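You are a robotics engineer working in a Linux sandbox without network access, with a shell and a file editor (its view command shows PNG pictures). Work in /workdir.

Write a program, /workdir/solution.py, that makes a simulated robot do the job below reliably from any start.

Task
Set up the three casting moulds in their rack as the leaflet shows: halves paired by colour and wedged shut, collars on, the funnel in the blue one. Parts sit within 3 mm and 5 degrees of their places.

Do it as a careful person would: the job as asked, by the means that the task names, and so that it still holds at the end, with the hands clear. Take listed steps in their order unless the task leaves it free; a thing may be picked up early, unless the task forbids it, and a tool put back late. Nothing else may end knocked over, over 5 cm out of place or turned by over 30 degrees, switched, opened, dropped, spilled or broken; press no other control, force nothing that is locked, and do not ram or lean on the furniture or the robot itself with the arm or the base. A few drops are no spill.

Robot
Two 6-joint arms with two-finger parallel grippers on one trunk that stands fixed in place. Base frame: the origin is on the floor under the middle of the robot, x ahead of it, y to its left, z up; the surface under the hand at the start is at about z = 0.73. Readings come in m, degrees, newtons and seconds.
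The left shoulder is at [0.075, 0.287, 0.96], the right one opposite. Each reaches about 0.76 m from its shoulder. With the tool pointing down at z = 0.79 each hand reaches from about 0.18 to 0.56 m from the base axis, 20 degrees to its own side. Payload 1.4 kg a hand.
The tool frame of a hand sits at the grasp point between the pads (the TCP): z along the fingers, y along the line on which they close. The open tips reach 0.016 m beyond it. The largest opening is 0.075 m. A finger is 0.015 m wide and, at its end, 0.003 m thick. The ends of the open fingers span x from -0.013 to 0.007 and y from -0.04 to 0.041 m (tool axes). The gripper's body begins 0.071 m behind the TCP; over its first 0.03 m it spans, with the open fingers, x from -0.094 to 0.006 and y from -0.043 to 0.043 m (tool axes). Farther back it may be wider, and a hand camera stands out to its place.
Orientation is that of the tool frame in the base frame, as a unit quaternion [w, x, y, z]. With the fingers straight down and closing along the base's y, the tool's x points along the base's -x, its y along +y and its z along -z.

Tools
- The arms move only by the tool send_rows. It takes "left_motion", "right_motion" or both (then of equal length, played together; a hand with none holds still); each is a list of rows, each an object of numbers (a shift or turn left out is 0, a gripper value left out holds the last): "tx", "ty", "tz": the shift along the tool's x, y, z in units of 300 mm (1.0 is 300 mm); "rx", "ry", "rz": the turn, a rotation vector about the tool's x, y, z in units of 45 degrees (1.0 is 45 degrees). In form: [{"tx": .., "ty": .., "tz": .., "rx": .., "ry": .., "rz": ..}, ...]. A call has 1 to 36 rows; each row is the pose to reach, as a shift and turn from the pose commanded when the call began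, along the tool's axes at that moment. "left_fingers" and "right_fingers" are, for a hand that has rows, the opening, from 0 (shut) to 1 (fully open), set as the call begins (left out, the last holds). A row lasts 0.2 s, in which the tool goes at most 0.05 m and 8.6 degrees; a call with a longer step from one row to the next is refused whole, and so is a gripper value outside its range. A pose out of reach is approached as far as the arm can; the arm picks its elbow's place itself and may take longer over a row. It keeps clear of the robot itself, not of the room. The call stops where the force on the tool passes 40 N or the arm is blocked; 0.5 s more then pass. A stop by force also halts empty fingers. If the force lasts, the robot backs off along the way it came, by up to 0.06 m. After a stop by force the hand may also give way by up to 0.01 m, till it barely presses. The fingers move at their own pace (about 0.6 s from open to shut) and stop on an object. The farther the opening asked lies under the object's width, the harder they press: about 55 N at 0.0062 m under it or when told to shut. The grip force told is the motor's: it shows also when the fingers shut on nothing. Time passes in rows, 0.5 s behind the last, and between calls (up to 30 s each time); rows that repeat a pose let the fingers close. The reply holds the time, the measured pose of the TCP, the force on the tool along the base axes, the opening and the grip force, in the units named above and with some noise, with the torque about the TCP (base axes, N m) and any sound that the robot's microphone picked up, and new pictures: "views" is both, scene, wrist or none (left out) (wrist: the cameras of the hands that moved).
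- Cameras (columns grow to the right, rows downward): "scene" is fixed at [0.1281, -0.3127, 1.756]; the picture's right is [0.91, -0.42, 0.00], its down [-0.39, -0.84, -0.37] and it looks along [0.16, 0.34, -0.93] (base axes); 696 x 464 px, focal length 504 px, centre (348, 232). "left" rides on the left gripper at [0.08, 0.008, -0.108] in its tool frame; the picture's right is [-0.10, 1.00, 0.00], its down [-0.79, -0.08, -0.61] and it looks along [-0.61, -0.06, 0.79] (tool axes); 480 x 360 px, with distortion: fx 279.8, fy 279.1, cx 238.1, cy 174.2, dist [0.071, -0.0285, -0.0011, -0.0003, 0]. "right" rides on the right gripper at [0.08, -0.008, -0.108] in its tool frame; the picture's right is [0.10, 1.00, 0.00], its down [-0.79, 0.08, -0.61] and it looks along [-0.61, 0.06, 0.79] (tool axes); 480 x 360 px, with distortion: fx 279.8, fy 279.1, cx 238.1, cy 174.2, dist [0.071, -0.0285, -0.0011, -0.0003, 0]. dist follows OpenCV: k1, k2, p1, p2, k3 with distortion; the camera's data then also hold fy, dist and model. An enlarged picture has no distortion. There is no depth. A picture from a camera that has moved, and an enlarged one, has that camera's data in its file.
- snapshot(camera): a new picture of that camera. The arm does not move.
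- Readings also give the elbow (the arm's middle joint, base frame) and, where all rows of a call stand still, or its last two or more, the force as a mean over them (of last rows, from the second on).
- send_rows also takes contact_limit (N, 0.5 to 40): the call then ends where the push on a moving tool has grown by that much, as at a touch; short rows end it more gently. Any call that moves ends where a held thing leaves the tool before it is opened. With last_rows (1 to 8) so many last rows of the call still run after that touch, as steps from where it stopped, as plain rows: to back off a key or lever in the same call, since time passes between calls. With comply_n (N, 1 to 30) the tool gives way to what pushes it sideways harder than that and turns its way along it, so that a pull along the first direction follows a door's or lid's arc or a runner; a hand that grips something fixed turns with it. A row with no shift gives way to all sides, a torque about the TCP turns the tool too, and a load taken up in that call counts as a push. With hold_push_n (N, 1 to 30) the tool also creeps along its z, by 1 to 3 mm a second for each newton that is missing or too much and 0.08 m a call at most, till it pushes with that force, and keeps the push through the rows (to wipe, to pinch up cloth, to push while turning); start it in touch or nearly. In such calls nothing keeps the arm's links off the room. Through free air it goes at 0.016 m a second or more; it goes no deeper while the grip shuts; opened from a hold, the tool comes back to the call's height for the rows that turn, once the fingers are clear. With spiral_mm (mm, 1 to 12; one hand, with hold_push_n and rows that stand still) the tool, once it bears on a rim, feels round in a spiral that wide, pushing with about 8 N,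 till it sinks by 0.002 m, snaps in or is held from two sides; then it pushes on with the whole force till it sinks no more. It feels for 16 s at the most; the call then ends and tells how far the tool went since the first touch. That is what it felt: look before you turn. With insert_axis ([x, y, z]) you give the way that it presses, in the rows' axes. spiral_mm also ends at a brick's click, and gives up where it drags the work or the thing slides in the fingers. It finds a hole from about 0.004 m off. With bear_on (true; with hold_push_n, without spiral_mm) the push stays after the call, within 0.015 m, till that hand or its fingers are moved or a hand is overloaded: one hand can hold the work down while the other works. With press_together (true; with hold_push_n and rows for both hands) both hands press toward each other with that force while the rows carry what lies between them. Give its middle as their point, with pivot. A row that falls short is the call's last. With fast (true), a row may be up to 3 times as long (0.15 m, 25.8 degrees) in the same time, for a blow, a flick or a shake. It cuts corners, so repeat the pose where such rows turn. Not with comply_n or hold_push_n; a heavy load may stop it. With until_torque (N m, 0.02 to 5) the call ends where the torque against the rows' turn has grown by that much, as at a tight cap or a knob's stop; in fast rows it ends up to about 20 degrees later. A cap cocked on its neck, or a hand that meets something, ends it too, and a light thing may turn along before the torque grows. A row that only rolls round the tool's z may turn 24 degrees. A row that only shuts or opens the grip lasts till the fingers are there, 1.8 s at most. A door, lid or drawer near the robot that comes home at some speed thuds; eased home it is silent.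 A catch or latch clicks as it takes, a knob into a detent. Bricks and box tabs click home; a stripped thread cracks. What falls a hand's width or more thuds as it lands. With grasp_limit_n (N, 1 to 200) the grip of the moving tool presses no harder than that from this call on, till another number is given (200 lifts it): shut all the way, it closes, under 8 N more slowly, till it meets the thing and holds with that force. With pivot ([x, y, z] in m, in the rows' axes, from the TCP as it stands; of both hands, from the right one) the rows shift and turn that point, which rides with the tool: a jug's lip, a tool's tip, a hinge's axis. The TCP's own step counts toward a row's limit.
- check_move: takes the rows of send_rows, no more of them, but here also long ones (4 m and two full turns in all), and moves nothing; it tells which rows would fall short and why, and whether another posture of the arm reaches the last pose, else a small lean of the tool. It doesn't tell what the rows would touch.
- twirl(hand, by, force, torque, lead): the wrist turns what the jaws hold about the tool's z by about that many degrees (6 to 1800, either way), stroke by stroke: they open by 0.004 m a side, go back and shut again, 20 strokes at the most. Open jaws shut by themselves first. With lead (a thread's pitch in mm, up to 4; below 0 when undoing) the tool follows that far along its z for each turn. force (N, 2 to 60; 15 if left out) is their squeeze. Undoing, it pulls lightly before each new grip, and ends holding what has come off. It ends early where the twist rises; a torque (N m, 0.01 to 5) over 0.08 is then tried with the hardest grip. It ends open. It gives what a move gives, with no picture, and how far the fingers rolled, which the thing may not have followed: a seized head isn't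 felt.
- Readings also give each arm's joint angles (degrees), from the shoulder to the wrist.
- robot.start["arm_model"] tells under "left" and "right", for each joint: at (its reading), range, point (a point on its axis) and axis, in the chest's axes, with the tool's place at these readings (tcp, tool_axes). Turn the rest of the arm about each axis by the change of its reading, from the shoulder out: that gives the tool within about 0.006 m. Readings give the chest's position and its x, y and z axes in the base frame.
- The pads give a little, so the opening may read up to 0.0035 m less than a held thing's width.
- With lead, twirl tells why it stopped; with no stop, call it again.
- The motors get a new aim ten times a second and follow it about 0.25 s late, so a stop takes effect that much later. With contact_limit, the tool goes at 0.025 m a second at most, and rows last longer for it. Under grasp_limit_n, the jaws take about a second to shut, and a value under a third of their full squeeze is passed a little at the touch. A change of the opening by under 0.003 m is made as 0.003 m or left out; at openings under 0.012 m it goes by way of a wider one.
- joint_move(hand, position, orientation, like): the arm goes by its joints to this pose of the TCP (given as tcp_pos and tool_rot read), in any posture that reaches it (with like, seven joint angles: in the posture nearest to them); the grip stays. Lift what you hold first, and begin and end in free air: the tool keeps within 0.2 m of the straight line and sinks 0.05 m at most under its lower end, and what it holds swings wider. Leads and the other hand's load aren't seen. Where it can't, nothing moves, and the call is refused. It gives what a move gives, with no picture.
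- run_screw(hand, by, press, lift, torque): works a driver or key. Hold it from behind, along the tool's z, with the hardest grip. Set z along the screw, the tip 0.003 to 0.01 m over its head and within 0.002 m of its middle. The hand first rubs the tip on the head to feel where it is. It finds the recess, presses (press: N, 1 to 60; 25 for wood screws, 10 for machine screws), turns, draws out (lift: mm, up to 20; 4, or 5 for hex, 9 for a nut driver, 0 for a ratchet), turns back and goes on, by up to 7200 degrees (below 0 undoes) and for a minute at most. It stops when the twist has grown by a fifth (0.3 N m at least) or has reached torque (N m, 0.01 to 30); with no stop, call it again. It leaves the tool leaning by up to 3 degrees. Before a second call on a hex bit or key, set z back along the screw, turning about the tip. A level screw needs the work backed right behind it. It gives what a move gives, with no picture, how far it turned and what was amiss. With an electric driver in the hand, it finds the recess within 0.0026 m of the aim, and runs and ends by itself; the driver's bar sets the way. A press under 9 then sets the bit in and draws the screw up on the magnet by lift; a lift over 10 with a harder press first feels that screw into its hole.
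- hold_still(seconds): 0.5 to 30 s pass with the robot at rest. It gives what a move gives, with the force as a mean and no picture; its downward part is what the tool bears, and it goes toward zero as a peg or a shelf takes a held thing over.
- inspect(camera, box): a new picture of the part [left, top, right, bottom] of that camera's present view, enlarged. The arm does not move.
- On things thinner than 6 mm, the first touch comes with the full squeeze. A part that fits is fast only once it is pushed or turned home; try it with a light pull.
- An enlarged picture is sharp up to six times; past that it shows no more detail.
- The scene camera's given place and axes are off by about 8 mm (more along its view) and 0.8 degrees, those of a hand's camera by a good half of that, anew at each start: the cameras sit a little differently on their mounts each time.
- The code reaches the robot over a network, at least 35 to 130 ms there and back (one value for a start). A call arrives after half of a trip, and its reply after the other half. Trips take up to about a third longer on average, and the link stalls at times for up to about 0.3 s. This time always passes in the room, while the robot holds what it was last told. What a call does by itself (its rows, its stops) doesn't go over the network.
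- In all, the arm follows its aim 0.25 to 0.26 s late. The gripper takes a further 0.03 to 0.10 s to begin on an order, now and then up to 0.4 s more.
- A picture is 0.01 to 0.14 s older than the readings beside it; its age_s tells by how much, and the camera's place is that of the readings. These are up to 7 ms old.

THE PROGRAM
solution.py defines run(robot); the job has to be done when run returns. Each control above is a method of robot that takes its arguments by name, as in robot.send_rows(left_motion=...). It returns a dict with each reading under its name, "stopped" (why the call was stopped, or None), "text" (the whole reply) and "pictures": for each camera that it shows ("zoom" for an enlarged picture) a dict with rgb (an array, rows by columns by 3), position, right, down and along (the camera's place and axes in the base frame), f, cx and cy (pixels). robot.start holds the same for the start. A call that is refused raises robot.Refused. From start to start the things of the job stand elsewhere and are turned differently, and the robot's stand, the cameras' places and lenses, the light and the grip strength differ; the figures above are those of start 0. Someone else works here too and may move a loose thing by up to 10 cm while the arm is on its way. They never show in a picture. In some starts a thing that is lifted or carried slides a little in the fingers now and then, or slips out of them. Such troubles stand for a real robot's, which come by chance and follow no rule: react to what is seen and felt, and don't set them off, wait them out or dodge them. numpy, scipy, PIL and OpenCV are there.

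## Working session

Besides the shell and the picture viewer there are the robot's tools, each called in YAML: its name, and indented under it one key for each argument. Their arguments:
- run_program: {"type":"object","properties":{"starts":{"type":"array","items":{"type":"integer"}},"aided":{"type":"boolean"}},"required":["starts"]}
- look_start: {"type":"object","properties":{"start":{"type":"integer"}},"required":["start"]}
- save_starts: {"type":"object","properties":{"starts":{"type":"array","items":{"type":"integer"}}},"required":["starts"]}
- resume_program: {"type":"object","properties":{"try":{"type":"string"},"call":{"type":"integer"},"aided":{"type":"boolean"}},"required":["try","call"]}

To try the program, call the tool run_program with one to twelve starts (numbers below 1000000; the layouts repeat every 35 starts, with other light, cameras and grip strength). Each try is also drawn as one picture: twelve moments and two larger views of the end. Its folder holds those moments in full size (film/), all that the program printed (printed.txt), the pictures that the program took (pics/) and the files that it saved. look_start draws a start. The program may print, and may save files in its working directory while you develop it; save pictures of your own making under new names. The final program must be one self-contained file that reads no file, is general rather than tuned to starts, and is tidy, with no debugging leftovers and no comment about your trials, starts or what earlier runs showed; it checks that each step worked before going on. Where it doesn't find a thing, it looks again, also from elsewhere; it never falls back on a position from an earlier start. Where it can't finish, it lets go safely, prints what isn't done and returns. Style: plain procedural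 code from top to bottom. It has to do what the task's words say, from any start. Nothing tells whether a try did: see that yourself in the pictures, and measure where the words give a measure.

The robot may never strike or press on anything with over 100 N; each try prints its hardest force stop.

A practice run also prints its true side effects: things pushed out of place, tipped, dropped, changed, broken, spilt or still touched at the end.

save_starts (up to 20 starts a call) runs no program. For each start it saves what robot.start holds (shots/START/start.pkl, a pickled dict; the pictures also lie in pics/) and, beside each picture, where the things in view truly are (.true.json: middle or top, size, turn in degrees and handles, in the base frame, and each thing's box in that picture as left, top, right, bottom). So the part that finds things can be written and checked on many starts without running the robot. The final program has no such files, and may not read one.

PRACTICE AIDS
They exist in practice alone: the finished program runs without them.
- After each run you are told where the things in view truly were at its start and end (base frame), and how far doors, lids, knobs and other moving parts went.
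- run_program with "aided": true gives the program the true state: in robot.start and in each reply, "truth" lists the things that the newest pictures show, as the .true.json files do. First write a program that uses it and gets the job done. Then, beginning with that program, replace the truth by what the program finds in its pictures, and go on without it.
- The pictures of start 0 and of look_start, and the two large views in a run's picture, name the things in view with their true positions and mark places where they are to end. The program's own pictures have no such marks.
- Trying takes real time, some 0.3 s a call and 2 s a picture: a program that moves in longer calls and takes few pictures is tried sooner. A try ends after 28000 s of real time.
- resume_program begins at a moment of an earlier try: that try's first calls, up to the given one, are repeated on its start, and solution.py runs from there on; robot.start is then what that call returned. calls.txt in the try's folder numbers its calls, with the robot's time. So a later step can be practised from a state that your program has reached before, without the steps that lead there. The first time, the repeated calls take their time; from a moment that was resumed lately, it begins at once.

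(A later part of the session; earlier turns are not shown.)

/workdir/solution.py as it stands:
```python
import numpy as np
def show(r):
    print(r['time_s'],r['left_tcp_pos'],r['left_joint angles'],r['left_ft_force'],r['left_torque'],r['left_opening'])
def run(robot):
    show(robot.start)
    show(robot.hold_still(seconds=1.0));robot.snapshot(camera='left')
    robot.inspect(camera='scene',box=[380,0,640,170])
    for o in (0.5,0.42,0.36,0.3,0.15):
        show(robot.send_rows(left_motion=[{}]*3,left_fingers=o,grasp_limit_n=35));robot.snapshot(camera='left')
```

```bash
cd /workdir && ls && wc -l src/*.py && cat build.sh && cat src/p1_frames.py
```

```text
__pycache__
build.sh
dev
pics
res.sh
runs
shots
solution.py
src
start0
tmp
   143 src/p1_frames.py
   221 src/p2_shapes.py
   235 src/p3_vision.py
   256 src/p4_motion.py
   485 src/p5_seeing.py
   309 src/p6_planning.py
   489 src/p7_handling.py
  2138 total
#!/bin/bash
# usage: build.sh [dev script]; without one, builds the clean program
cd /workdir
if [ -z "$1" ]; then cat src/p*.py | grep -v '# dbg$' > solution.py; else cat src/p*.py dev/hooks.py "$@" > solution.py; fi
python -m py_compile solution.py
"""Set up the three casting moulds in their rack, in the order of the leaflet.

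Lengths are in metres and angles in degrees.  A pose is a 4 x 4 matrix in the base frame.
The bench frame lies on the board under the middle of the rack, x towards its back wall.
"""
import heapq
from functools import lru_cache
from types import SimpleNamespace

import cv2
import numpy as np
from scipy.spatial import ConvexHull
from scipy.spatial.transform import Rotation

S = SimpleNamespace()


# ---------------------------------------------------------------- frames

def turn(axis, degrees):
    angle = np.radians(np.asarray(degrees, float))
    i, j = {"x": (1, 2), "y": (2, 0), "z": (0, 1)}[axis]
    pose = np.broadcast_to(np.eye(4), angle.shape + (4, 4)).copy()
    pose[..., i, i] = pose[..., j, j] = np.cos(angle)
    pose[..., j, i], pose[..., i, j] = np.sin(angle), -np.sin(angle)
    return pose


def shift(x=0.0, y=0.0, z=0.0):
    offset = np.stack(np.broadcast_arrays(x, y, z), -1)
    pose = np.broadcast_to(np.eye(4), offset.shape[:-1] + (4, 4)).copy()
    pose[..., :3, 3] = offset
    return pose


def inverse(pose):
    result = pose.copy()
    result[..., :3, :3] = np.swapaxes(pose[..., :3, :3], -1, -2)
    result[..., :3, 3:] = -result[..., :3, :3] @ pose[..., :3, 3:]
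    return result


def transform(pose, points):
    return np.asarray(points) @ np.swapaxes(pose[..., :3, :3], -1, -2) + pose[..., None, :3, 3]


def place_of(pose, point):
    return pose[..., :3, :3] @ np.asarray(point, float) + pose[..., :3, 3]


def from_vector(vector):
    """The pose for a rotation vector in radians followed by a shift."""
    pose = shift(*vector[3:])
    pose[:3, :3] = Rotation.from_rotvec(vector[:3]).as_matrix()
    return pose


def to_vector(pose):
    return np.concatenate([Rotation.from_matrix(pose[..., :3, :3]).as_rotvec(), pose[..., :3, 3]], -1)


def nudged(pose, point, change):
    """A pose turned about one of its points and shifted, both along the base axes."""
    pivot = place_of(pose, point)
    return shift(*pivot) @ from_vector(change) @ shift(*-pivot) @ pose


def change_between(before, after, point):
    return np.r_[to_vector(after @ inverse(before))[:3], place_of(after, point) - place_of(before, point)]


def length(vectors):
    return np.sqrt((vectors * vectors).sum(-1))


def unit(vectors):
    return vectors / (length(vectors)[..., None] + 1e-12)


def heading(pose):
    return np.degrees(np.arctan2(pose[1, 0] - pose[0, 1], pose[0, 0] + pose[1, 1]))


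def ramp(value, zero, one):
    return np.clip((value - zero) / (one - zero), 0, 1)


# ---------------------------------------------------------------- arms

SIDE = {"left": 1, "right": -1}
OTHER = {"left": "right", "right": "left"}
JOINT_LOW = np.array([-148.0, -88, 2, -88, 2, -118])
JOINT_HIGH = np.array([173.0, 118, 175, 88, 178, 118])
PARKED = np.array([-55.0, -25, 105, 75, 90, 0])
OVERVIEW = np.array([25.0, -15, 105, 80, 90, 25])
DOWN = turn("y", 180)
OPEN = 0.075


def link_poses(hand, q):
    """Poses of the upper arm, the forearm, the wrist link and the tool at joint angles q."""
    side, q = SIDE[hand], np.moveaxis(np.asarray(q, float), -1, 0)
    upper = shift(0.06, 0.3 * side, 0.96) @ turn("z", -side * q[0]) @ shift(0.02) @ turn("y", q[1])
    fore = upper @ shift(z=0.264) @ turn("y", q[2] - 90)
    wrist = fore @ shift(0.245, 0, 0.06) @ turn("y", q[3])
    flange = wrist @ shift(0.074) @ turn("z", side * (q[4] - 90)) @ turn("x", -side * q[5])
    return upper, fore, wrist, flange @ shift(0.1663, 0, -0.044) @ turn("y", 90)


def tool_at(hand, q):
    return link_poses(hand, q)[3]


def joints_for(hand, tool):
    """Joint angles that give a tool pose; they hold NaN where it is out of reach."""
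    side = SIDE[hand]
    wrist = place_of(tool, (-0.044, 0, -0.1663)) - (0.06, 0.3 * side, 0.96)
    swing = np.arctan2(wrist[..., 1], wrist[..., 0])
    local = turn("z", -np.degrees(swing)) @ tool
    yaw = np.arcsin(np.clip(local[..., 1, 2], -1, 1))
    pitch = np.arctan2(-local[..., 2, 2], local[..., 0, 2]) % (2 * np.pi)
    pitch = np.where(pitch > 1.5 * np.pi, pitch - 2 * np.pi, pitch)
    rest = turn("z", -np.degrees(yaw)) @ turn("y", -np.degrees(pitch)) @ local
    roll = np.arctan2(rest[..., 2, 1], rest[..., 1, 1])
    out = np.hypot(wrist[..., 0], wrist[..., 1]) - 0.02 - 0.074 * np.cos(pitch)
    up = wrist[..., 2] + 0.074 * np.sin(pitch)
    upper, fore = 0.264, np.hypot(0.245, 0.06)
    cosine = (out ** 2 + up ** 2 - upper ** 2 - fore ** 2) / (2 * upper * fore)
    bend = np.arccos(np.where(abs(cosine) < 0.995, cosine, np.nan))
    shoulder = np.arctan2(out, up) - np.arctan2(fore * np.sin(bend), upper + fore * np.cos(bend))
    elbow = bend + np.arctan2(0.06, 0.245)
    angles = [-side * swing, shoulder, elbow, pitch - shoulder - elbow + np.pi / 2, side * yaw + np.pi / 2, -side * roll]
    return np.degrees(np.stack(angles, -1))


def joint_room(q):
    """Degrees left to the nearest joint stop; negative where there is no such posture."""
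    return np.nan_to_num(np.minimum(q - JOINT_LOW, JOINT_HIGH - q).min(-1), nan=-99.0)


def camera_mount(hand):
    side = SIDE[hand]
    return shift(0.08, 0.008 * side, -0.1085) @ turn("z", 90 + 5.57 * side) @ turn("x", -37.7)
```

```bash
cd /workdir && cat src/p4_*.py
```

```text
# ---------------------------------------------------------------- moving the arms
# Plans are made in true joint angles.  They differ from the readings by an error that is
# learnt from the pictures, and the readings trail the aim by the joints' friction.

FRICTION = np.array([0.2, 0.6, 0.3, 0.2, 0.3, 0.3])
PLAY = np.array([0.16, 0.04, 0.03, 0.04, 0.03, 0.05])
STIFFNESS = np.array([100.0, 100, 100, 100, 100, 100])
WEIGHTS = {"half": 1.7, "wedge": 0.2, "collar": 0.3, "funnel": 0.2}


class Trouble(Exception):
    """A step did not go as planned."""


def sag(q):
    """How far the links bend down at the joints, which grows with the lever of the gripper's weight."""
    slopes = np.radians(np.cumsum(q[..., 1:4], -1))
    wrist = 0.14 * np.sin(slopes[..., 2])
    elbow = wrist + 0.25 * np.sin(slopes[..., 1] - 0.24)
    shoulder = elbow + 0.264 * np.sin(slopes[..., 0])
    return np.stack([0 * wrist, 1.5 * (shoulder - 0.3), 1.5 * (elbow - 0.25), 2.5 * wrist, 0 * wrist, 0 * wrist], -1)


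def joints_now(hand):
    return S.read[hand] + sag(S.read[hand]) + S.play[hand] + S.offset[hand]


def tool_now(hand):
    return tool_at(hand, joints_now(hand))


def held_by(hand):
    return S.held if S.held and S.held.hand == hand else None


def as_read(hand, q):
    return q - sag(q) - S.offset[hand]


def take_readings(reply):
    S.reply = reply  # dbg
    for hand in SIDE:
        w, x, y, z = reply[hand + "_tool_rot"]
        tool = shift(*reply[hand + "_tcp_pos"])
        tool[:3, :3] = Rotation.from_quat([x, y, z, w]).as_matrix()
        q = joints_for(hand, tool)
        q = q if np.isfinite(q).all() else np.delete(np.array(reply[hand + "_joint angles"], float), 2)
        S.play[hand] = np.clip(S.play.get(hand, 0) + S.read.get(hand, q) - q, -PLAY, PLAY)
        S.read[hand] = q
        S.opening[hand] = reply[hand + "_opening"]
    if S.held:
        S.held.pose = tool_now(S.held.hand) @ S.held.grip


def send(hand, aims, step=0.04, **options):
    """Leads the arm through these joint aims in rows no longer than step; a stop on the way is a Trouble."""
    path, previous = [], S.aim[hand]
    for aim in aims:
        tools = tool_at(hand, np.linspace(previous, aim, 25))
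        moves = to_vector(inverse(tools[:-1]) @ tools[1:])
        count = 24 * max(length(moves[:, 3:]).max() / step, np.degrees(length(moves[:, :3]).max()) / min(8.0, 400 * step))
        path += list(np.linspace(previous, aim, int(count) + 2)[1:])
        previous = aim
    while path:
        part, path = np.array(path[:36]), path[36:]
        moves = to_vector(inverse(tool_at(hand, S.aim[hand])) @ tool_at(hand, part))
        rows = [dict(zip(("rx", "ry", "rz", "tx", "ty", "tz"), map(float, move / np.repeat((np.pi / 4, 0.3), 3)))) for move in moves]
        try:
            reply = S.robot.send_rows(**{hand + "_motion": rows}, **options)
        except S.robot.Refused as refusal:
            raise Trouble(f"the {hand} arm refused a move ({refusal})") from refusal
        take_readings(reply)
        S.aim[hand] = part[-1]
        if reply["stopped"] or "out of reach" in reply["text"]:
            S.aim, S.aim_known = dict(S.read), dict.fromkeys(SIDE, False)
            raise Trouble(f"the {hand} arm stopped short ({reply['stopped'] or 'out of reach'})")


def wind_up(hand, q, force):
    """How far the aim must lead the soft joints for the tool to exert a force."""
    levers = (tool_at(hand, q[..., None, :] + 0.01 * np.eye(6)) - tool_at(hand, q)[..., None, :, :])[..., :3, 3] / np.radians(0.01)
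    return np.degrees(levers @ force / STIFFNESS)


def aim_for(hand, q, coming_from, force=(0, 0, 0)):
    """The aim that brings the joints to rest at q, against their friction and the load, pushing with a force."""
    weight = WEIGHTS[S.held.kind] if held_by(hand) else 0.0
    lead = wind_up(hand, q, np.add(force, (0, 0, weight)))
    return as_read(hand, q) + lead + S.trim[hand] + (FRICTION + PLAY) * np.clip((q - coming_from) / 0.15, -1, 1)


def glide(hand, tool, step=0.02, force=(0, 0, 0)):
    """Moves the tool along a straight line, pushing with a force."""
    start = tool_now(hand)
    move = to_vector(inverse(start) @ tool)
    parts = np.linspace(0, 1, 2 + int(length(move[3:]) / 0.018))
    path = joints_for(hand, np.array([start @ from_vector(move * part) for part in parts]))
    if joint_room(as_read(hand, path[1:])).min() < 0:
        raise Trouble(f"the {hand} arm cannot follow a straight line here")
    send(hand, aim_for(hand, path[1:], path[:-1], force), step)
    _note("glide", hand, tool)  # dbg


def expect_at(hand, tool):
    """It is a Trouble if the tool has been held up on a way that should have been free; it may sag, though."""
    error = (tool_now(hand) - tool)[:3, 3]
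    if length(error * (1, 1, 1 if error[2] > 0 else 0.3)) > 0.008:
        raise Trouble(f"the {hand} hand met something on its way")


def relax(hand):
    """Takes the tension out of the joints without moving them."""
    send(hand, [S.read[hand]], 0.008)


def set_fingers(hand, opening, **options):
    send(hand, [S.aim[hand]] * 4, **{hand + "_fingers": float(np.clip(opening / OPEN, 0, 1))}, **options)


# ---------------------------------------------------------------- keeping clear

def solids_of(things):
    return [moved_solid(thing.pose, body) for thing in things for body in SHAPES[thing.kind].solids]


def surroundings(*but):
    return solids_of([thing for thing in [S.bench, S.leaflet] + S.parts if thing and not any(thing is x for x in but)])


def obstacles(*but):
    zones = [moved_solid(S.bench.pose, zone) for zone in ([TABLE] if S.leaflet else [TABLE, LEAFLET_ZONE])]
    return TRUNK + zones + surroundings(*but)


def ball_gaps(centres, radii, solids, enough=0.03):
    """For each set of balls, its distance from the nearest solid, counted up to enough."""
    flat, sizes = centres.reshape(-1, 3), np.broadcast_to(radii, centres.shape[:-1]).ravel()
    gaps = np.full(len(flat), enough)
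    low, high = flat.T - sizes - enough, flat.T + sizes + enough
    for body in solids:
        least, most = body.corners.min(0), body.corners.max(0)
        near = np.flatnonzero((low[2] < most[2]) & (low[1] < most[1]) & (high[1] > least[1]))
        near = near[(low[0, near] < most[0]) & (high[0, near] > least[0]) & (high[2, near] > least[2])]
        beyond = (flat[near] @ body.planes[:, :3].T + body.planes[:, 3]).max(1, initial=-1.0) - sizes[near]
        gaps[near] = np.minimum(gaps[near], beyond)
    return gaps.reshape(centres.shape[:-1]).min(-1)


@lru_cache(None)
def outer_points(kind):
    """Points on and between the corners of a part, to stand for it among obstacles."""
    corners = SHAPES[kind].corners[::1 if len(SHAPES[kind].corners) < 10 else 5]
    pairs = np.triu_indices(len(corners))
    return np.unique(((corners[pairs[0]] + corners[pairs[1]]) / 2).round(3), axis=0)


def arm_gaps(hand, q, opening, solids, load=None):
    """The room left round the arm at each posture; load holds the points of a carried part in the tool frame."""
    _, fore, wrist, tool = link_poses(hand, q)
    balls = hand_balls(opening)
    if load is not None:
        balls = np.vstack([balls, np.c_[load, np.zeros(len(load))]])
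    groups = ((tool, balls), (wrist, WRIST_BALLS), (fore, FORE_BALLS))
    centres = np.concatenate([transform(pose, group[:, :3]) for pose, group in groups], -2)
    return ball_gaps(centres, np.concatenate([group[:, 3] for _, group in groups]), solids)


def joint_distance(a, b):
    return length((a - b) * (1, 1, 1, 0.6, 0.6, 0.3))


def leg_is_clear(hand, a, b, opening, solids, load):
    """Whether the arm keeps its distance from a to b; near the ends it may be as close as it is there."""
    path = np.linspace(a, b, 3 + int(joint_distance(a, b) / 2))
    tips = tool_at(hand, path)[:, :3, 3]
    for group, enough in (([moved_solid(S.bench.pose, LOOSE_ZONE)], 0.01), (solids, 0.02)):
        gaps = arm_gaps(hand, path, opening, group, load)
        wanted = np.minimum(gaps[0] + 0.2 * length(tips - tips[0]), gaps[-1] + 0.2 * length(tips - tips[-1]))
        if (gaps < np.minimum(wanted, enough) - 0.002).any():
            return False
    return True


def find_route(hand, start, goal, opening, solids, load):
    """The shortest chain of postures that leads to the goal clear of everything, or None."""
    if leg_is_clear(hand, start, goal, opening, solids, load):
        return [goal]
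    ends = tool_at(hand, np.array([start, goal]))
    raised = joints_for(hand, shift(z=np.array([0.03, 0.06, 0.1, 0.15]))[:, None] @ ends).reshape(-1, 6)
    between = start + S.random.rand(80, 1).round(1) * (goal - start) + S.random.randn(80, 6) * (10, 12, 12, 10, 8, 15) - (0, 12, 0, 0, 0, 0)
    drawn_in = [end + (OVERVIEW - end) * (0, 1, 1, 1, 1, 0) * part for end in (start, goal) for part in (0.15, 0.3, 0.6, 1)]
    ways = np.vstack([raised, drawn_in, between, OVERVIEW])
    ways = ways[joint_room(as_read(hand, ways)) > 2]
    nodes = np.vstack([start, goal, ways[arm_gaps(hand, ways, opening, solids, load) > 0.02]])
    queue, done = [(0.0, 0.0, [0])], set()
    while queue:
        _, cost, chain = heapq.heappop(queue)
        last = chain[-1]
        if last in done or (last and not leg_is_clear(hand, nodes[chain[-2]], nodes[last], opening, solids, load)):
            continue
        if last == 1:
            return list(nodes[chain[1:]])
        done.add(last)
        for i in set(range(len(nodes))) - done:
            so_far = cost + joint_distance(nodes[last], nodes[i]) + 3
            heapq.heappush(queue, (so_far + 1.3 * joint_distance(nodes[i], nodes[1]), so_far, chain + [i]))
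    return None


def regain_aim(hand):
    """After a stop the commanded pose is known only roughly; a move to an absolute pose settles it."""
    tool = tool_at(hand, S.aim[hand])
    x, y, z, w = Rotation.from_matrix(tool[:3, :3]).as_quat().tolist()
    try:
        take_readings(S.robot.joint_move(hand=hand, position=tool[:3, 3].tolist(), orientation=[w, x, y, z],
                                         like=np.insert(S.aim[hand], 2, 0).tolist()))
    except S.robot.Refused:
        return
    S.aim_known[hand] = True


def back_away(hand, distance):
    """Draws the hand back along its fingers, or else upwards, as far as the arm allows."""
    tool = tool_now(hand)
    for end in [way for part in (1, 0.5) for way in (tool @ shift(z=-distance * part), shift(z=distance * part) @ tool)]:
        q = joints_for(hand, end)
        if joint_room(as_read(hand, q)) > 1 and arm_gaps(hand, q, S.opening[hand], TRUNK) > 0:
            return glide(hand, end)


def travel(hand, goal, opening=None):
    """Brings an arm to a posture through free air, after the other arm has made way."""
    if goal is not PARKED and joint_distance(joints_now(OTHER[hand]), PARKED) > 15:
        travel(OTHER[hand], PARKED)
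    held, width = held_by(hand), max(S.opening[hand], opening or 0)
    load = transform(held.grip, outer_points(held.kind)) if held else None
    for attempt in range(3):
        start = joints_now(hand)
        route = find_route(hand, start, goal, width, obstacles(held), load)
        if route:
            break
        if arm_gaps(hand, start, width, obstacles(held) + [moved_solid(S.bench.pose, LOOSE_ZONE)], load) < 0.015:
            back_away(hand, 0.04)
    else:
        raise Trouble(f"no clear way for the {hand} arm")
    S.trim[hand] *= 0.5
    before = ([start] + route)[-2]
    last_aim = aim_for(hand, goal, before)
    corners = [as_read(hand, q) for q in route[:-1] for _ in range(2)]
    near_goal = last_aim + (before - goal) * min(0.3, 2 / (joint_distance(before, goal) + 1e-6))
    fingers = {hand + "_fingers": min(1.0, opening / OPEN)} if opening is not None else {}
    send(hand, corners + [near_goal, last_aim, last_aim], 0.03 if held else 0.045, **fingers)
    if not S.aim_known[hand]:
        regain_aim(hand)
```

```bash
cd /workdir && cat src/p6_*.py
```

```text
# ---------------------------------------------------------------- choosing grasps

PAD, FINGERTIP = (-0.001, 0, 0.006), (0.004, 0, 0.0153)
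PLAY_ROOM, STANDOFF, SHORT_RUN, REGRASP = 0.016, 0.1, 0.04, 3.0
SQUEEZE = {"half": 35, "wedge": 30, "collar": 20, "funnel": 12}


def opening_for(width):
    return min(width + PLAY_ROOM, OPEN)


def grasp_set(kind, families):
    """Tool poses in a part's frame.  A family is: the turn of the closing line, the width, and pad places with
    their costs.  A wedge that the camera sees end-on could swing unnoticed, so that costs more."""
    tools, widths, costs = [], [], []
    for line, width, pads in families:
        for number, (*pad, cost) in enumerate(pads):
            for flip in (0,) if SHAPES[kind].axial else (0, 180):
                leans = turn("y", np.arange(-180, 180, 12) + 6 * (number % 2))
                poses = shift(*pad) @ line @ turn("z", flip) @ leans @ DOWN @ shift(*-np.array(PAD))
                balls = hand_balls(width + PLAY_ROOM)
                free = poses[ball_gaps(transform(poses, balls[:, :3]), balls[:, 3], SHAPES[kind].solids) > 0.005]
                sights = unit(place_of(free, camera_mount("left")[:3, 3] * (1, 0, 1)) - SHAPES[kind].middle)
                end_on = ramp(abs(sights[:, 0] + 0.08 * sights[:, 2]), 0.35, 0.2) * (abs(sights[:, 2]) > 0.9) * (kind == "wedge")
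                tools, widths, costs = tools + list(free), widths + [width] * len(free), costs + list(cost + 2 * end_on)
    return SimpleNamespace(tools=np.array(tools), widths=np.array(widths), costs=np.array(costs))


ACROSS, THROUGH, LENGTHWISE = np.eye(4), turn("z", 90), turn("x", 90)
GRASPS = {
    "half": grasp_set("half", [
        (ACROSS, 0.058, [(0, 0, 0.066, 0), (-0.005, 0, 0.07, 0.1), (0, 0, 0.045, 0.3), (-0.01, 0, 0.081, 1.5), (0.01, 0, 0.081, 1.5)]),
        (THROUGH, 0.028, [(0, side * y, z, cost) for side in (-1, 1) for y, z, cost in
                          ((0.021, 0.07, 2), (0.021, 0.045, 2), (0.023, 0.08, 2.5), (0.023, 0.08, 2.5))])]),
    "wedge": grasp_set("wedge", [
        (ACROSS, 0.04, [(-0.011, 0, 0.067, 0), (-0.009, 0, 0.06, 0.1), (-0.002, 0, 0.06, 0.5), (-0.002, 0, 0.066, 0.5),
                        (-0.001, 0, 0.05, 0.6), (0.001, 0, 0.038, 1), (-0.014, 0, 0.06, 0.5), (-0.013, 0, 0.045, 1)]),
        (THROUGH, 0.015, [(-0.0075, y, 0.052, 2) for y in (-0.01, 0.01)]),
        (LENGTHWISE, 0.07, [(x, y, 0.035, 4) for x in (0.005, -0.012) for y in (-0.008, 0.008)])]),
    "collar": grasp_set("collar", [(ACROSS, 0.039, [(0, 0, 0.0205, 0), (0, 0, 0.0235, 0.3)])]),
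    "funnel": grasp_set("funnel", [(ACROSS, 0.056, [(0, 0, 0.053, 0), (0, 0, 0.053, 0.1)])]),
}


def same_poses(kind, pose):
    """All poses that come to the same for a part."""
    return pose @ turn("z", np.arange(0, 360, 15) if SHAPES[kind].axial else [0])


def reach_room(hand, q):
    """Degrees left to the joint stops and to the stretched arm."""
    return np.minimum(joint_room(as_read(hand, q)), np.nan_to_num(q[..., 2] - 20) / 2)


def free_run(hand, tool, way, opening, solids):
    """How far, up to the standoff, the tool can go from a pose in a direction."""
    distances = np.linspace(SHORT_RUN - 0.015, STANDOFF, 6)
    q = joints_for(hand, shift(*np.outer(way, distances)) @ tool)
    fine = (reach_room(hand, q) > 1.5) & (arm_gaps(hand, np.nan_to_num(q), opening, solids) > 0.0)
    return distances[max(0, np.r_[fine, False].argmin() - 1)]


def access_costs(hand, grasps, poses, solids, least_gap):
    """The cost of each grasp of a part at each pose, with the way in and the lift; infinite if there is no room.
    Outside the rack a short way in and a short lift will do."""
    tools = poses[:, None] @ grasps.tools
    costs, deep = np.full(tools.shape[:2], np.inf), in_rack(poses[:, :3, 3])
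    for width in np.unique(grasps.widths):
        chosen = np.array(np.nonzero((grasps.widths == width) & (tools[..., 2, 2] < -0.1)))
        cost = 0.5 * (np.degrees(np.arccos(np.clip(-tools[tuple(chosen)][:, 2, 2], -1, 1))) / 45) ** 2
        room, gap = np.full(len(cost), 90.0), np.ones(len(cost))
        for lift, back, play in ((0, 0, 1), (0, SHORT_RUN, 1), (SHORT_RUN, 0, 0), (0, 0, 0), (0, STANDOFF, 1), (STANDOFF, 0, 0)):
            q = joints_for(hand, shift(z=lift) @ tools[tuple(chosen)] @ shift(z=-back))
            rooms, gaps = reach_room(hand, q), np.full(len(q), -1.0)
            if (rooms > 2).any():
                gaps[rooms > 2] = arm_gaps(hand, q[rooms > 2], opening_for(width) if play else width, solids)
            fine = gaps > least_gap
            keep = fine | (max(lift, back) == STANDOFF) & ~(deep[chosen[0]] & (lift > 0))
            cost, room, gap = cost + 0.7 * ~fine, np.where(fine, np.minimum(room, rooms), room), np.where(fine, np.minimum(gap, gaps), gap)
            chosen, cost, room, gap = chosen[:, keep], cost[keep], room[keep], gap[keep]
        costs[tuple(chosen)] = cost + ramp(room, 14, 2) + 2 * ramp(gap, 0.012, 0.0) ** 2
    return costs


def best_access(grasps, places, solids, least_gap, hands=tuple(SIDE)):
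    """For each place (a set of poses with extra costs) and each grasp of either hand: the least cost and its pose."""
    poses = np.concatenate([place.poses for place in places])
    costs = np.hstack([access_costs(hand, grasps, poses, solids, least_gap) for hand in hands])
    costs += np.concatenate([place.costs * np.ones(len(place.poses)) for place in places])[:, None]
    blocks = np.split(costs, np.cumsum([len(place.poses) for place in places])[:-1])
    return np.array([block.min(0) for block in blocks]), np.array([block.argmin(0) for block in blocks])


def things_on_board(but):
    return solids_of([part for part in S.parts if part is not but]) + solids_of([S.bench])[:-1]


def free_spots(part):
    """Points of the board with room round them for a part, the roomiest first."""
    spots, chosen = np.array([(x, y, 0.02) for x in np.arange(-0.16, 0.09, 0.01) for y in np.arange(-0.37, 0.38, 0.01)]), []
    room = ball_gaps(transform(S.bench.pose, spots)[:, None], 0.0, things_on_board(part), 0.07) - 0.01 * abs(spots[:, 1])
    for _ in range(10):
        chosen.append(spots[room.argmax(), :2])
        room[length(spots[:, :2] - chosen[-1]) < 0.09] = -1
    return chosen


def waysides(part):
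    """Free places where a part can be put down, to be taken again in another way or by the other hand."""
    form, others = SHAPES[part.kind], solids_of([other for other in S.parts if other is not part])
    alike = [number for number, rest in enumerate(form.rests) if rest[2, :3] @ part.pose[2, :3] > 0.9]
    numbers = {"half": {0, *alike}, "wedge": {1, 2}, "collar": {0, 1, *alike}, "funnel": {1, 2}}[part.kind]
    poses = []
    for spot in free_spots(part):
        for rest in (form.rests[number] for number in sorted(numbers)):
            yaws = [0] if form.axial and abs(rest[2, 2]) > 0.99 else np.arange(0, 360, 30)
            poses += list(S.bench.pose @ shift(*spot) @ turn("z", yaws) @ rest)
    holders = {"wedge": [shift(HOLDER_X, y) @ turn("z", yaw) @ shift(0.0038) for y in (-0.075, 0, 0.075) for yaw in (0, 180)],
               "funnel": [shift(*RING) @ shift(z=0.001)]}.get(part.kind, [])
    tops = [shift(JOINT_X, y, MOULD_Z) @ turn("z", yaw) @ shift(*rest[:2, 2] * 0.003) @ rest for colour, y in SLOTS.items()
            for yaw in range(0, 360, 15) for rest in form.rests[1:3] if part.kind == "wedge" and step_of("front half", colour).done]
    places = []
    for group, solids in ((poses, things_on_board(part)), ([S.bench.pose @ pose for pose in holders], others),
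                          ([S.bench.pose @ pose for pose in tops], solids_of([x for x in S.parts if x is not part and x.kind != "half"]))):
        gaps = ball_gaps(transform(np.array(group), outer_points(part.kind)), 0.0, solids) if group else []
        places += [SimpleNamespace(poses=same_poses(part.kind, pose), costs=ramp(gap, 0.025, 0.01) + 0.5 * (pose[2, 2] < 0.99))
                   for pose, gap in zip(group, gaps) if gap > 0.01]
    return places


def entries(part, tight):
    """The ways to bring the open fingers round a part, in its frame.  Where it is tight, they may come in off the
    middle or askew, and push the part into line as they close."""
    tools = GRASPS[part.kind].tools
    if not tight or SHAPES[part.kind].axial:
        return tools[None]
    spare = (np.minimum(GRASPS[part.kind].widths + PLAY_ROOM, OPEN) - GRASPS[part.kind].widths) / 2
    pads, up = shift(*place_of(tools, PAD).T), part.pose[2, :3]
    askew = [pads @ from_vector(np.r_[up * np.radians(angle), 0, 0, 0]) @ inverse(pads) @ tools for angle in (-6, 6, -12, 12)]
    return np.array([tools, tools @ shift(0, -0.7 * spare), tools @ shift(0, 0.7 * spare), *askew])


def plan_move(part, goal, tight=False, without=()):
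    """The first pick and place on the cheapest way to a goal: hand, grasp, where to put the part and the whole cost."""
    grasps, solids, least_gap = GRASPS[part.kind], obstacles(part, *without), 0.0 if tight else 0.002
    source, ways_in = SimpleNamespace(poses=same_poses(part.kind, part.pose), costs=0.0), entries(part, tight)
    first, taken = np.concatenate([best_access(SimpleNamespace(tools=tools, widths=grasps.widths), [source], solids, least_gap)
                                   for tools in ways_in], 1)
    first += np.array([0, 2, 2, 3, 3, 5, 5])[:len(first), None]
    own, way_in = np.tile(grasps.costs, 2), first.argmin(0)
    first = first.min(0) + own + part.penalties
    (last,), (put,) = best_access(grasps, [goal], solids, least_gap)
    to_go, via = last, np.full(len(last), -1)
    if np.isfinite(first).any() and (first + last).min() > first.min() + last.min() + REGRASP:
        places = waysides(part)
        between, chosen = best_access(grasps, places, solids, 0.003)
        for _ in range(3):
            onward = between + REGRASP + (between + own + to_go).min(1)[:, None]
            via, to_go = np.where(onward.min(0) < last, onward.argmin(0), -1), np.minimum(onward.min(0), last)
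    i = (first + to_go).argmin()
    hand, grasp = list(SIDE)[i // len(grasps.tools)], i % len(grasps.tools)
    end = goal.poses[put[i]] if via[i] < 0 else places[via[i]].poses[chosen[via[i], i]]
    return SimpleNamespace(part=part, cost=(first + to_go)[i], hand=hand, number=i, grasp=grasps.tools[grasp], width=grasps.widths[grasp],
                           entry=ways_in[way_in[i], grasp], start=on_bench(source.poses[int(taken[way_in[i], i])]), end=on_bench(end),
                           final=via[i] < 0, legs=None)


def any_wayside(part, keep_free=None):
    """A goal that takes a part well away from where it is, and from another part that needs room."""
    places = [place for place in waysides(part) if length(place.poses[0, :3, 3] - part.pose[:3, 3]) > 0.08]
    costs = [place.costs + S.random.rand() / 2 for place in places]
    if keep_free:
        costs += 20 * ramp(np.array([length(place.poses[0, :3, 3] - middle_of(keep_free)) for place in places]), 0.28, 0.1)
    return SimpleNamespace(poses=np.concatenate([place.poses for place in places]),
                           costs=np.repeat(costs, [len(place.poses) for place in places]))


def plan_touch(spots, solids):
    """The hand and the pose about its closed fingertips with which it can best touch these spots; None if there is none."""
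    leans = turn("z", np.arange(0, 360, 15))[:, None] @ turn("y", np.arange(-30, 31, 10))[:, None, None] @ turn("x", (-15, 0, 15))
    leans, options = leans.reshape(-1, 4, 4) @ DOWN @ shift(*-np.array(FINGERTIP)), []
    for hand in SIDE:
        q = joints_for(hand, shift(z=np.array([-0.004, 0.03, 0.06]))[:, None, None] @ shift(*np.transpose(spots))[:, None] @ leans)
        room = reach_room(hand, q).min((0, 1))
        gaps = arm_gaps(hand, np.nan_to_num(q), 0.0, solids).min((0, 1))
        costs = ramp(room, 14, 2) + 3 * ramp(gaps, 0.006, 0) - 4 * leans[:, 2, 2] ** 2 + 0.002 * joint_distance(q[2, 0], joints_now(hand))
        options += [(costs[i], hand, leans[i]) for i in np.flatnonzero((room > 2) & (gaps > 0.001))]
    return min(options, key=lambda option: option[0])[1:] if options else None


def top_of(part):
    """The point of a part's upper side that lies over its middle."""
    middle, planes = middle_of(part), solids_of([part])[0].planes
    upper = planes[planes[:, 2] > 0.1]
    return middle + (0, 0, (-(upper[:, :3] @ middle + upper[:, 3]) / upper[:, 2]).min())


def plan_drag(part):
    """A way of two legs along which the fingertips can draw a lying wedge to where there is room to take it, or None."""
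    cell, cells = 0.01, np.indices((25, 25)).reshape(2, -1).T - 12
    ways = np.c_[cells * cell, np.zeros(len(cells))]
    outline = transform(part.pose, [(-0.004, y, z) for y in np.linspace(-0.02, 0.02, 5) for z in np.linspace(0, 0.07, 8)])
    outline[:, 2] = middle_of(part)[2] + 0.004
    gaps = ball_gaps(outline + ways[:, None], 0.0, things_on_board(part))
    x, y, _ = transform(inverse(S.bench.pose), middle_of(part) + ways).T
    free = (gaps > np.minimum(0.007, gaps[len(gaps) // 2] + 0.2 * length(ways)) - 0.002) & (abs(y) < BOARD[3] - 0.03)
    free &= (x > BOARD[0] + 0.03) & (x < BOARD[1] - 0.03)
    ends = np.flatnonzero(free & (cells % 2 == 0).all(1) & (length(ways) > 0.025))
    if not len(ends):
        return None
    grasps, solids = GRASPS[part.kind], obstacles(part)
    costs = best_access(grasps, [SimpleNamespace(poses=shift(*ways[[i]].T) @ part.pose, costs=0.0) for i in ends], solids, 0.003)[0]
    costs = np.sort(costs + np.tile(grasps.costs, 2), 1)[:, :6].clip(max=6).mean(1) + 8 * length(ways[ends])
    for end in ends[costs.argsort()][:min(12, (costs < 6).sum())]:
        parts = np.linspace(0, 1, 20)[:, None, None]
        passed = np.rint(np.concatenate([cells * parts, cells + (cells[end] - cells) * parts])).astype(int)
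        detours = np.where(free[(passed + 12) @ (25, 1)].all(0), length(cells) + length(cells[end] - cells), np.inf)
        legs = ways[[detours.argmin(), end]]
        touch = np.isfinite(detours.min()) and plan_touch(top_of(part) + np.vstack([np.zeros(3), legs]), solids)
        if touch:
            return SimpleNamespace(part=part, hand=touch[0], lean=touch[1], legs=legs)
    return None


# ---------------------------------------------------------------- the steps of the leaflet

def leaflet_steps():
    rows = [("back half", "half", BACK_X - 0.014, FLOOR_Z, 180), ("front half", "half", FRONT_X + 0.014, FLOOR_Z, 0),
            ("wedge", "wedge", FRONT_X, FLOOR_Z + 0.003, 0), ("collar", "collar", JOINT_X, MOULD_Z - 0.008, 0),
            ("funnel", "funnel", JOINT_X, MOULD_Z - 0.002, 0)]
    return [SimpleNamespace(name=name, kind=kind, colour=colour, layer=layer, pose=shift(x, y, z) @ turn("z", yaw),
                            part=None, done=False, good=False, firm=False, presses=0, tries=0, redone=0)
            for layer, (name, kind, x, z, yaw) in enumerate(rows) for colour, y in SLOTS.items() if kind != "funnel" or colour == BLUE]


def step_of(name, colour):
    return next(step for step in S.steps if step.name == name and step.colour == colour)


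def reopen(step):
    """Makes a step's part a loose one again, and with it what has been put on that mould since."""
    for other in S.steps:
        if other.part and (other is step or other.colour == step.colour and other.layer > max(step.layer, 1)):
            other.part.step, other.part, other.done, other.firm = None, None, False, False
    step.redone += 1


def goal_of(step):
    """Where the hand may let go.  A wedge is dropped the last bit, as the fingers do not pass the mould."""
    if step.kind == "wedge":
        heights = np.arange(0.004, 0.034, 0.003)
        return SimpleNamespace(poses=S.bench.pose @ shift(-0.001, 0, heights) @ step.pose, costs=60 * heights)
    return SimpleNamespace(poses=same_poses(step.kind, S.bench.pose @ step.pose), costs=0.0)


def candidates(step):
    """The loose parts that may serve for a step.  A half whose stripe is hidden has the colour that is short."""
    loose = [part for part in S.parts if part.kind == step.kind and not part.step and is_sure(part)]
    if step.kind != "half":
        return loose
    named = [part for part in S.parts if part.kind == "half" and is_sure(part) and colour_of(part) == step.colour]
    unnamed = [part for part in loose if colour_of(part) is None]
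    return [part for part in loose if colour_of(part) == step.colour] + (unnamed if len(named) < 2 and len(unnamed) == 1 else [])


def in_the_seat(step):
    """The loose parts that lie where a step's part has to go in."""
    room = transform(S.bench.pose @ shift(z=np.array([0.005, 0.03])) @ step.pose, outer_points(step.kind)).reshape(-1, 3)
    body = moved_solid(S.bench.pose @ step.pose, solid(SHAPES[step.kind].corners))
    loose = sorted([part for part in S.parts if not part.step and is_sure(part)], key=lambda part: -middle_of(part)[2])
    return [part for part in loose if ball_gaps(room, 0.0, solids_of([part])) < -0.001 or overlaps(part, [body])]


def choose_move(step):
    """The best move towards a step.  Of two halves, the one that suits the front better is kept for it."""
    parts, blockers = candidates(step), in_the_seat(step)
    if blockers:
        parts = [part for part in parts if len(blockers) == 1 and part is blockers[0]]
    for tight in (False, True):
        moves = [plan_move(part, goal_of(step), tight) for part in parts]
        costs = np.array([move.cost for move in moves])
        if step.name == "back half" and len(parts) == 2:
            costs += [min(plan_move(part, goal_of(step_of("front half", step.colour))).cost, 20) for part in parts[::-1]]
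        if np.isfinite(costs).any() and (tight or step.kind != "wedge" or moves[costs.argmin()].width < 0.06):
            return moves[costs.argmin()]
        for part in parts:
            lies = part.kind == "wedge" and abs(part.pose[2, 0]) > 0.97 and abs(on_bench(part.pose)[2, 3] - 0.004) < 0.009
            if not tight and lies and part.drags < 4 and (plan := plan_drag(part)):
                return plan
        for other, part in [(other, None) for other in blockers] or hindrances(step, parts, tight):
            move = plan_move(other, any_wayside(other, part), tight)
            if np.isfinite(move.cost):
                move.final = False
                return move
    return None


def hindrances(step, parts, tight):
    """Yields the loose parts that are in the hand's way, each with the part that it keeps from its place."""
    for part in parts:
        others = [other for other in S.parts if other is not part and not other.step]
        move = plan_move(part, goal_of(step), tight, others)
        if np.isfinite(move.cost):
            tools = S.bench.pose @ np.array([move.start @ move.entry, move.end @ move.grasp])
            q = joints_for(move.hand, np.concatenate([tools, tools @ shift(z=-SHORT_RUN), shift(z=SHORT_RUN) @ tools]))
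            gaps = [arm_gaps(move.hand, q, opening_for(move.width), solids_of([other])).min() for other in others]
            yield from [(others[i], part) for i in np.argsort(gaps) if gaps[i] < 0.004]
```

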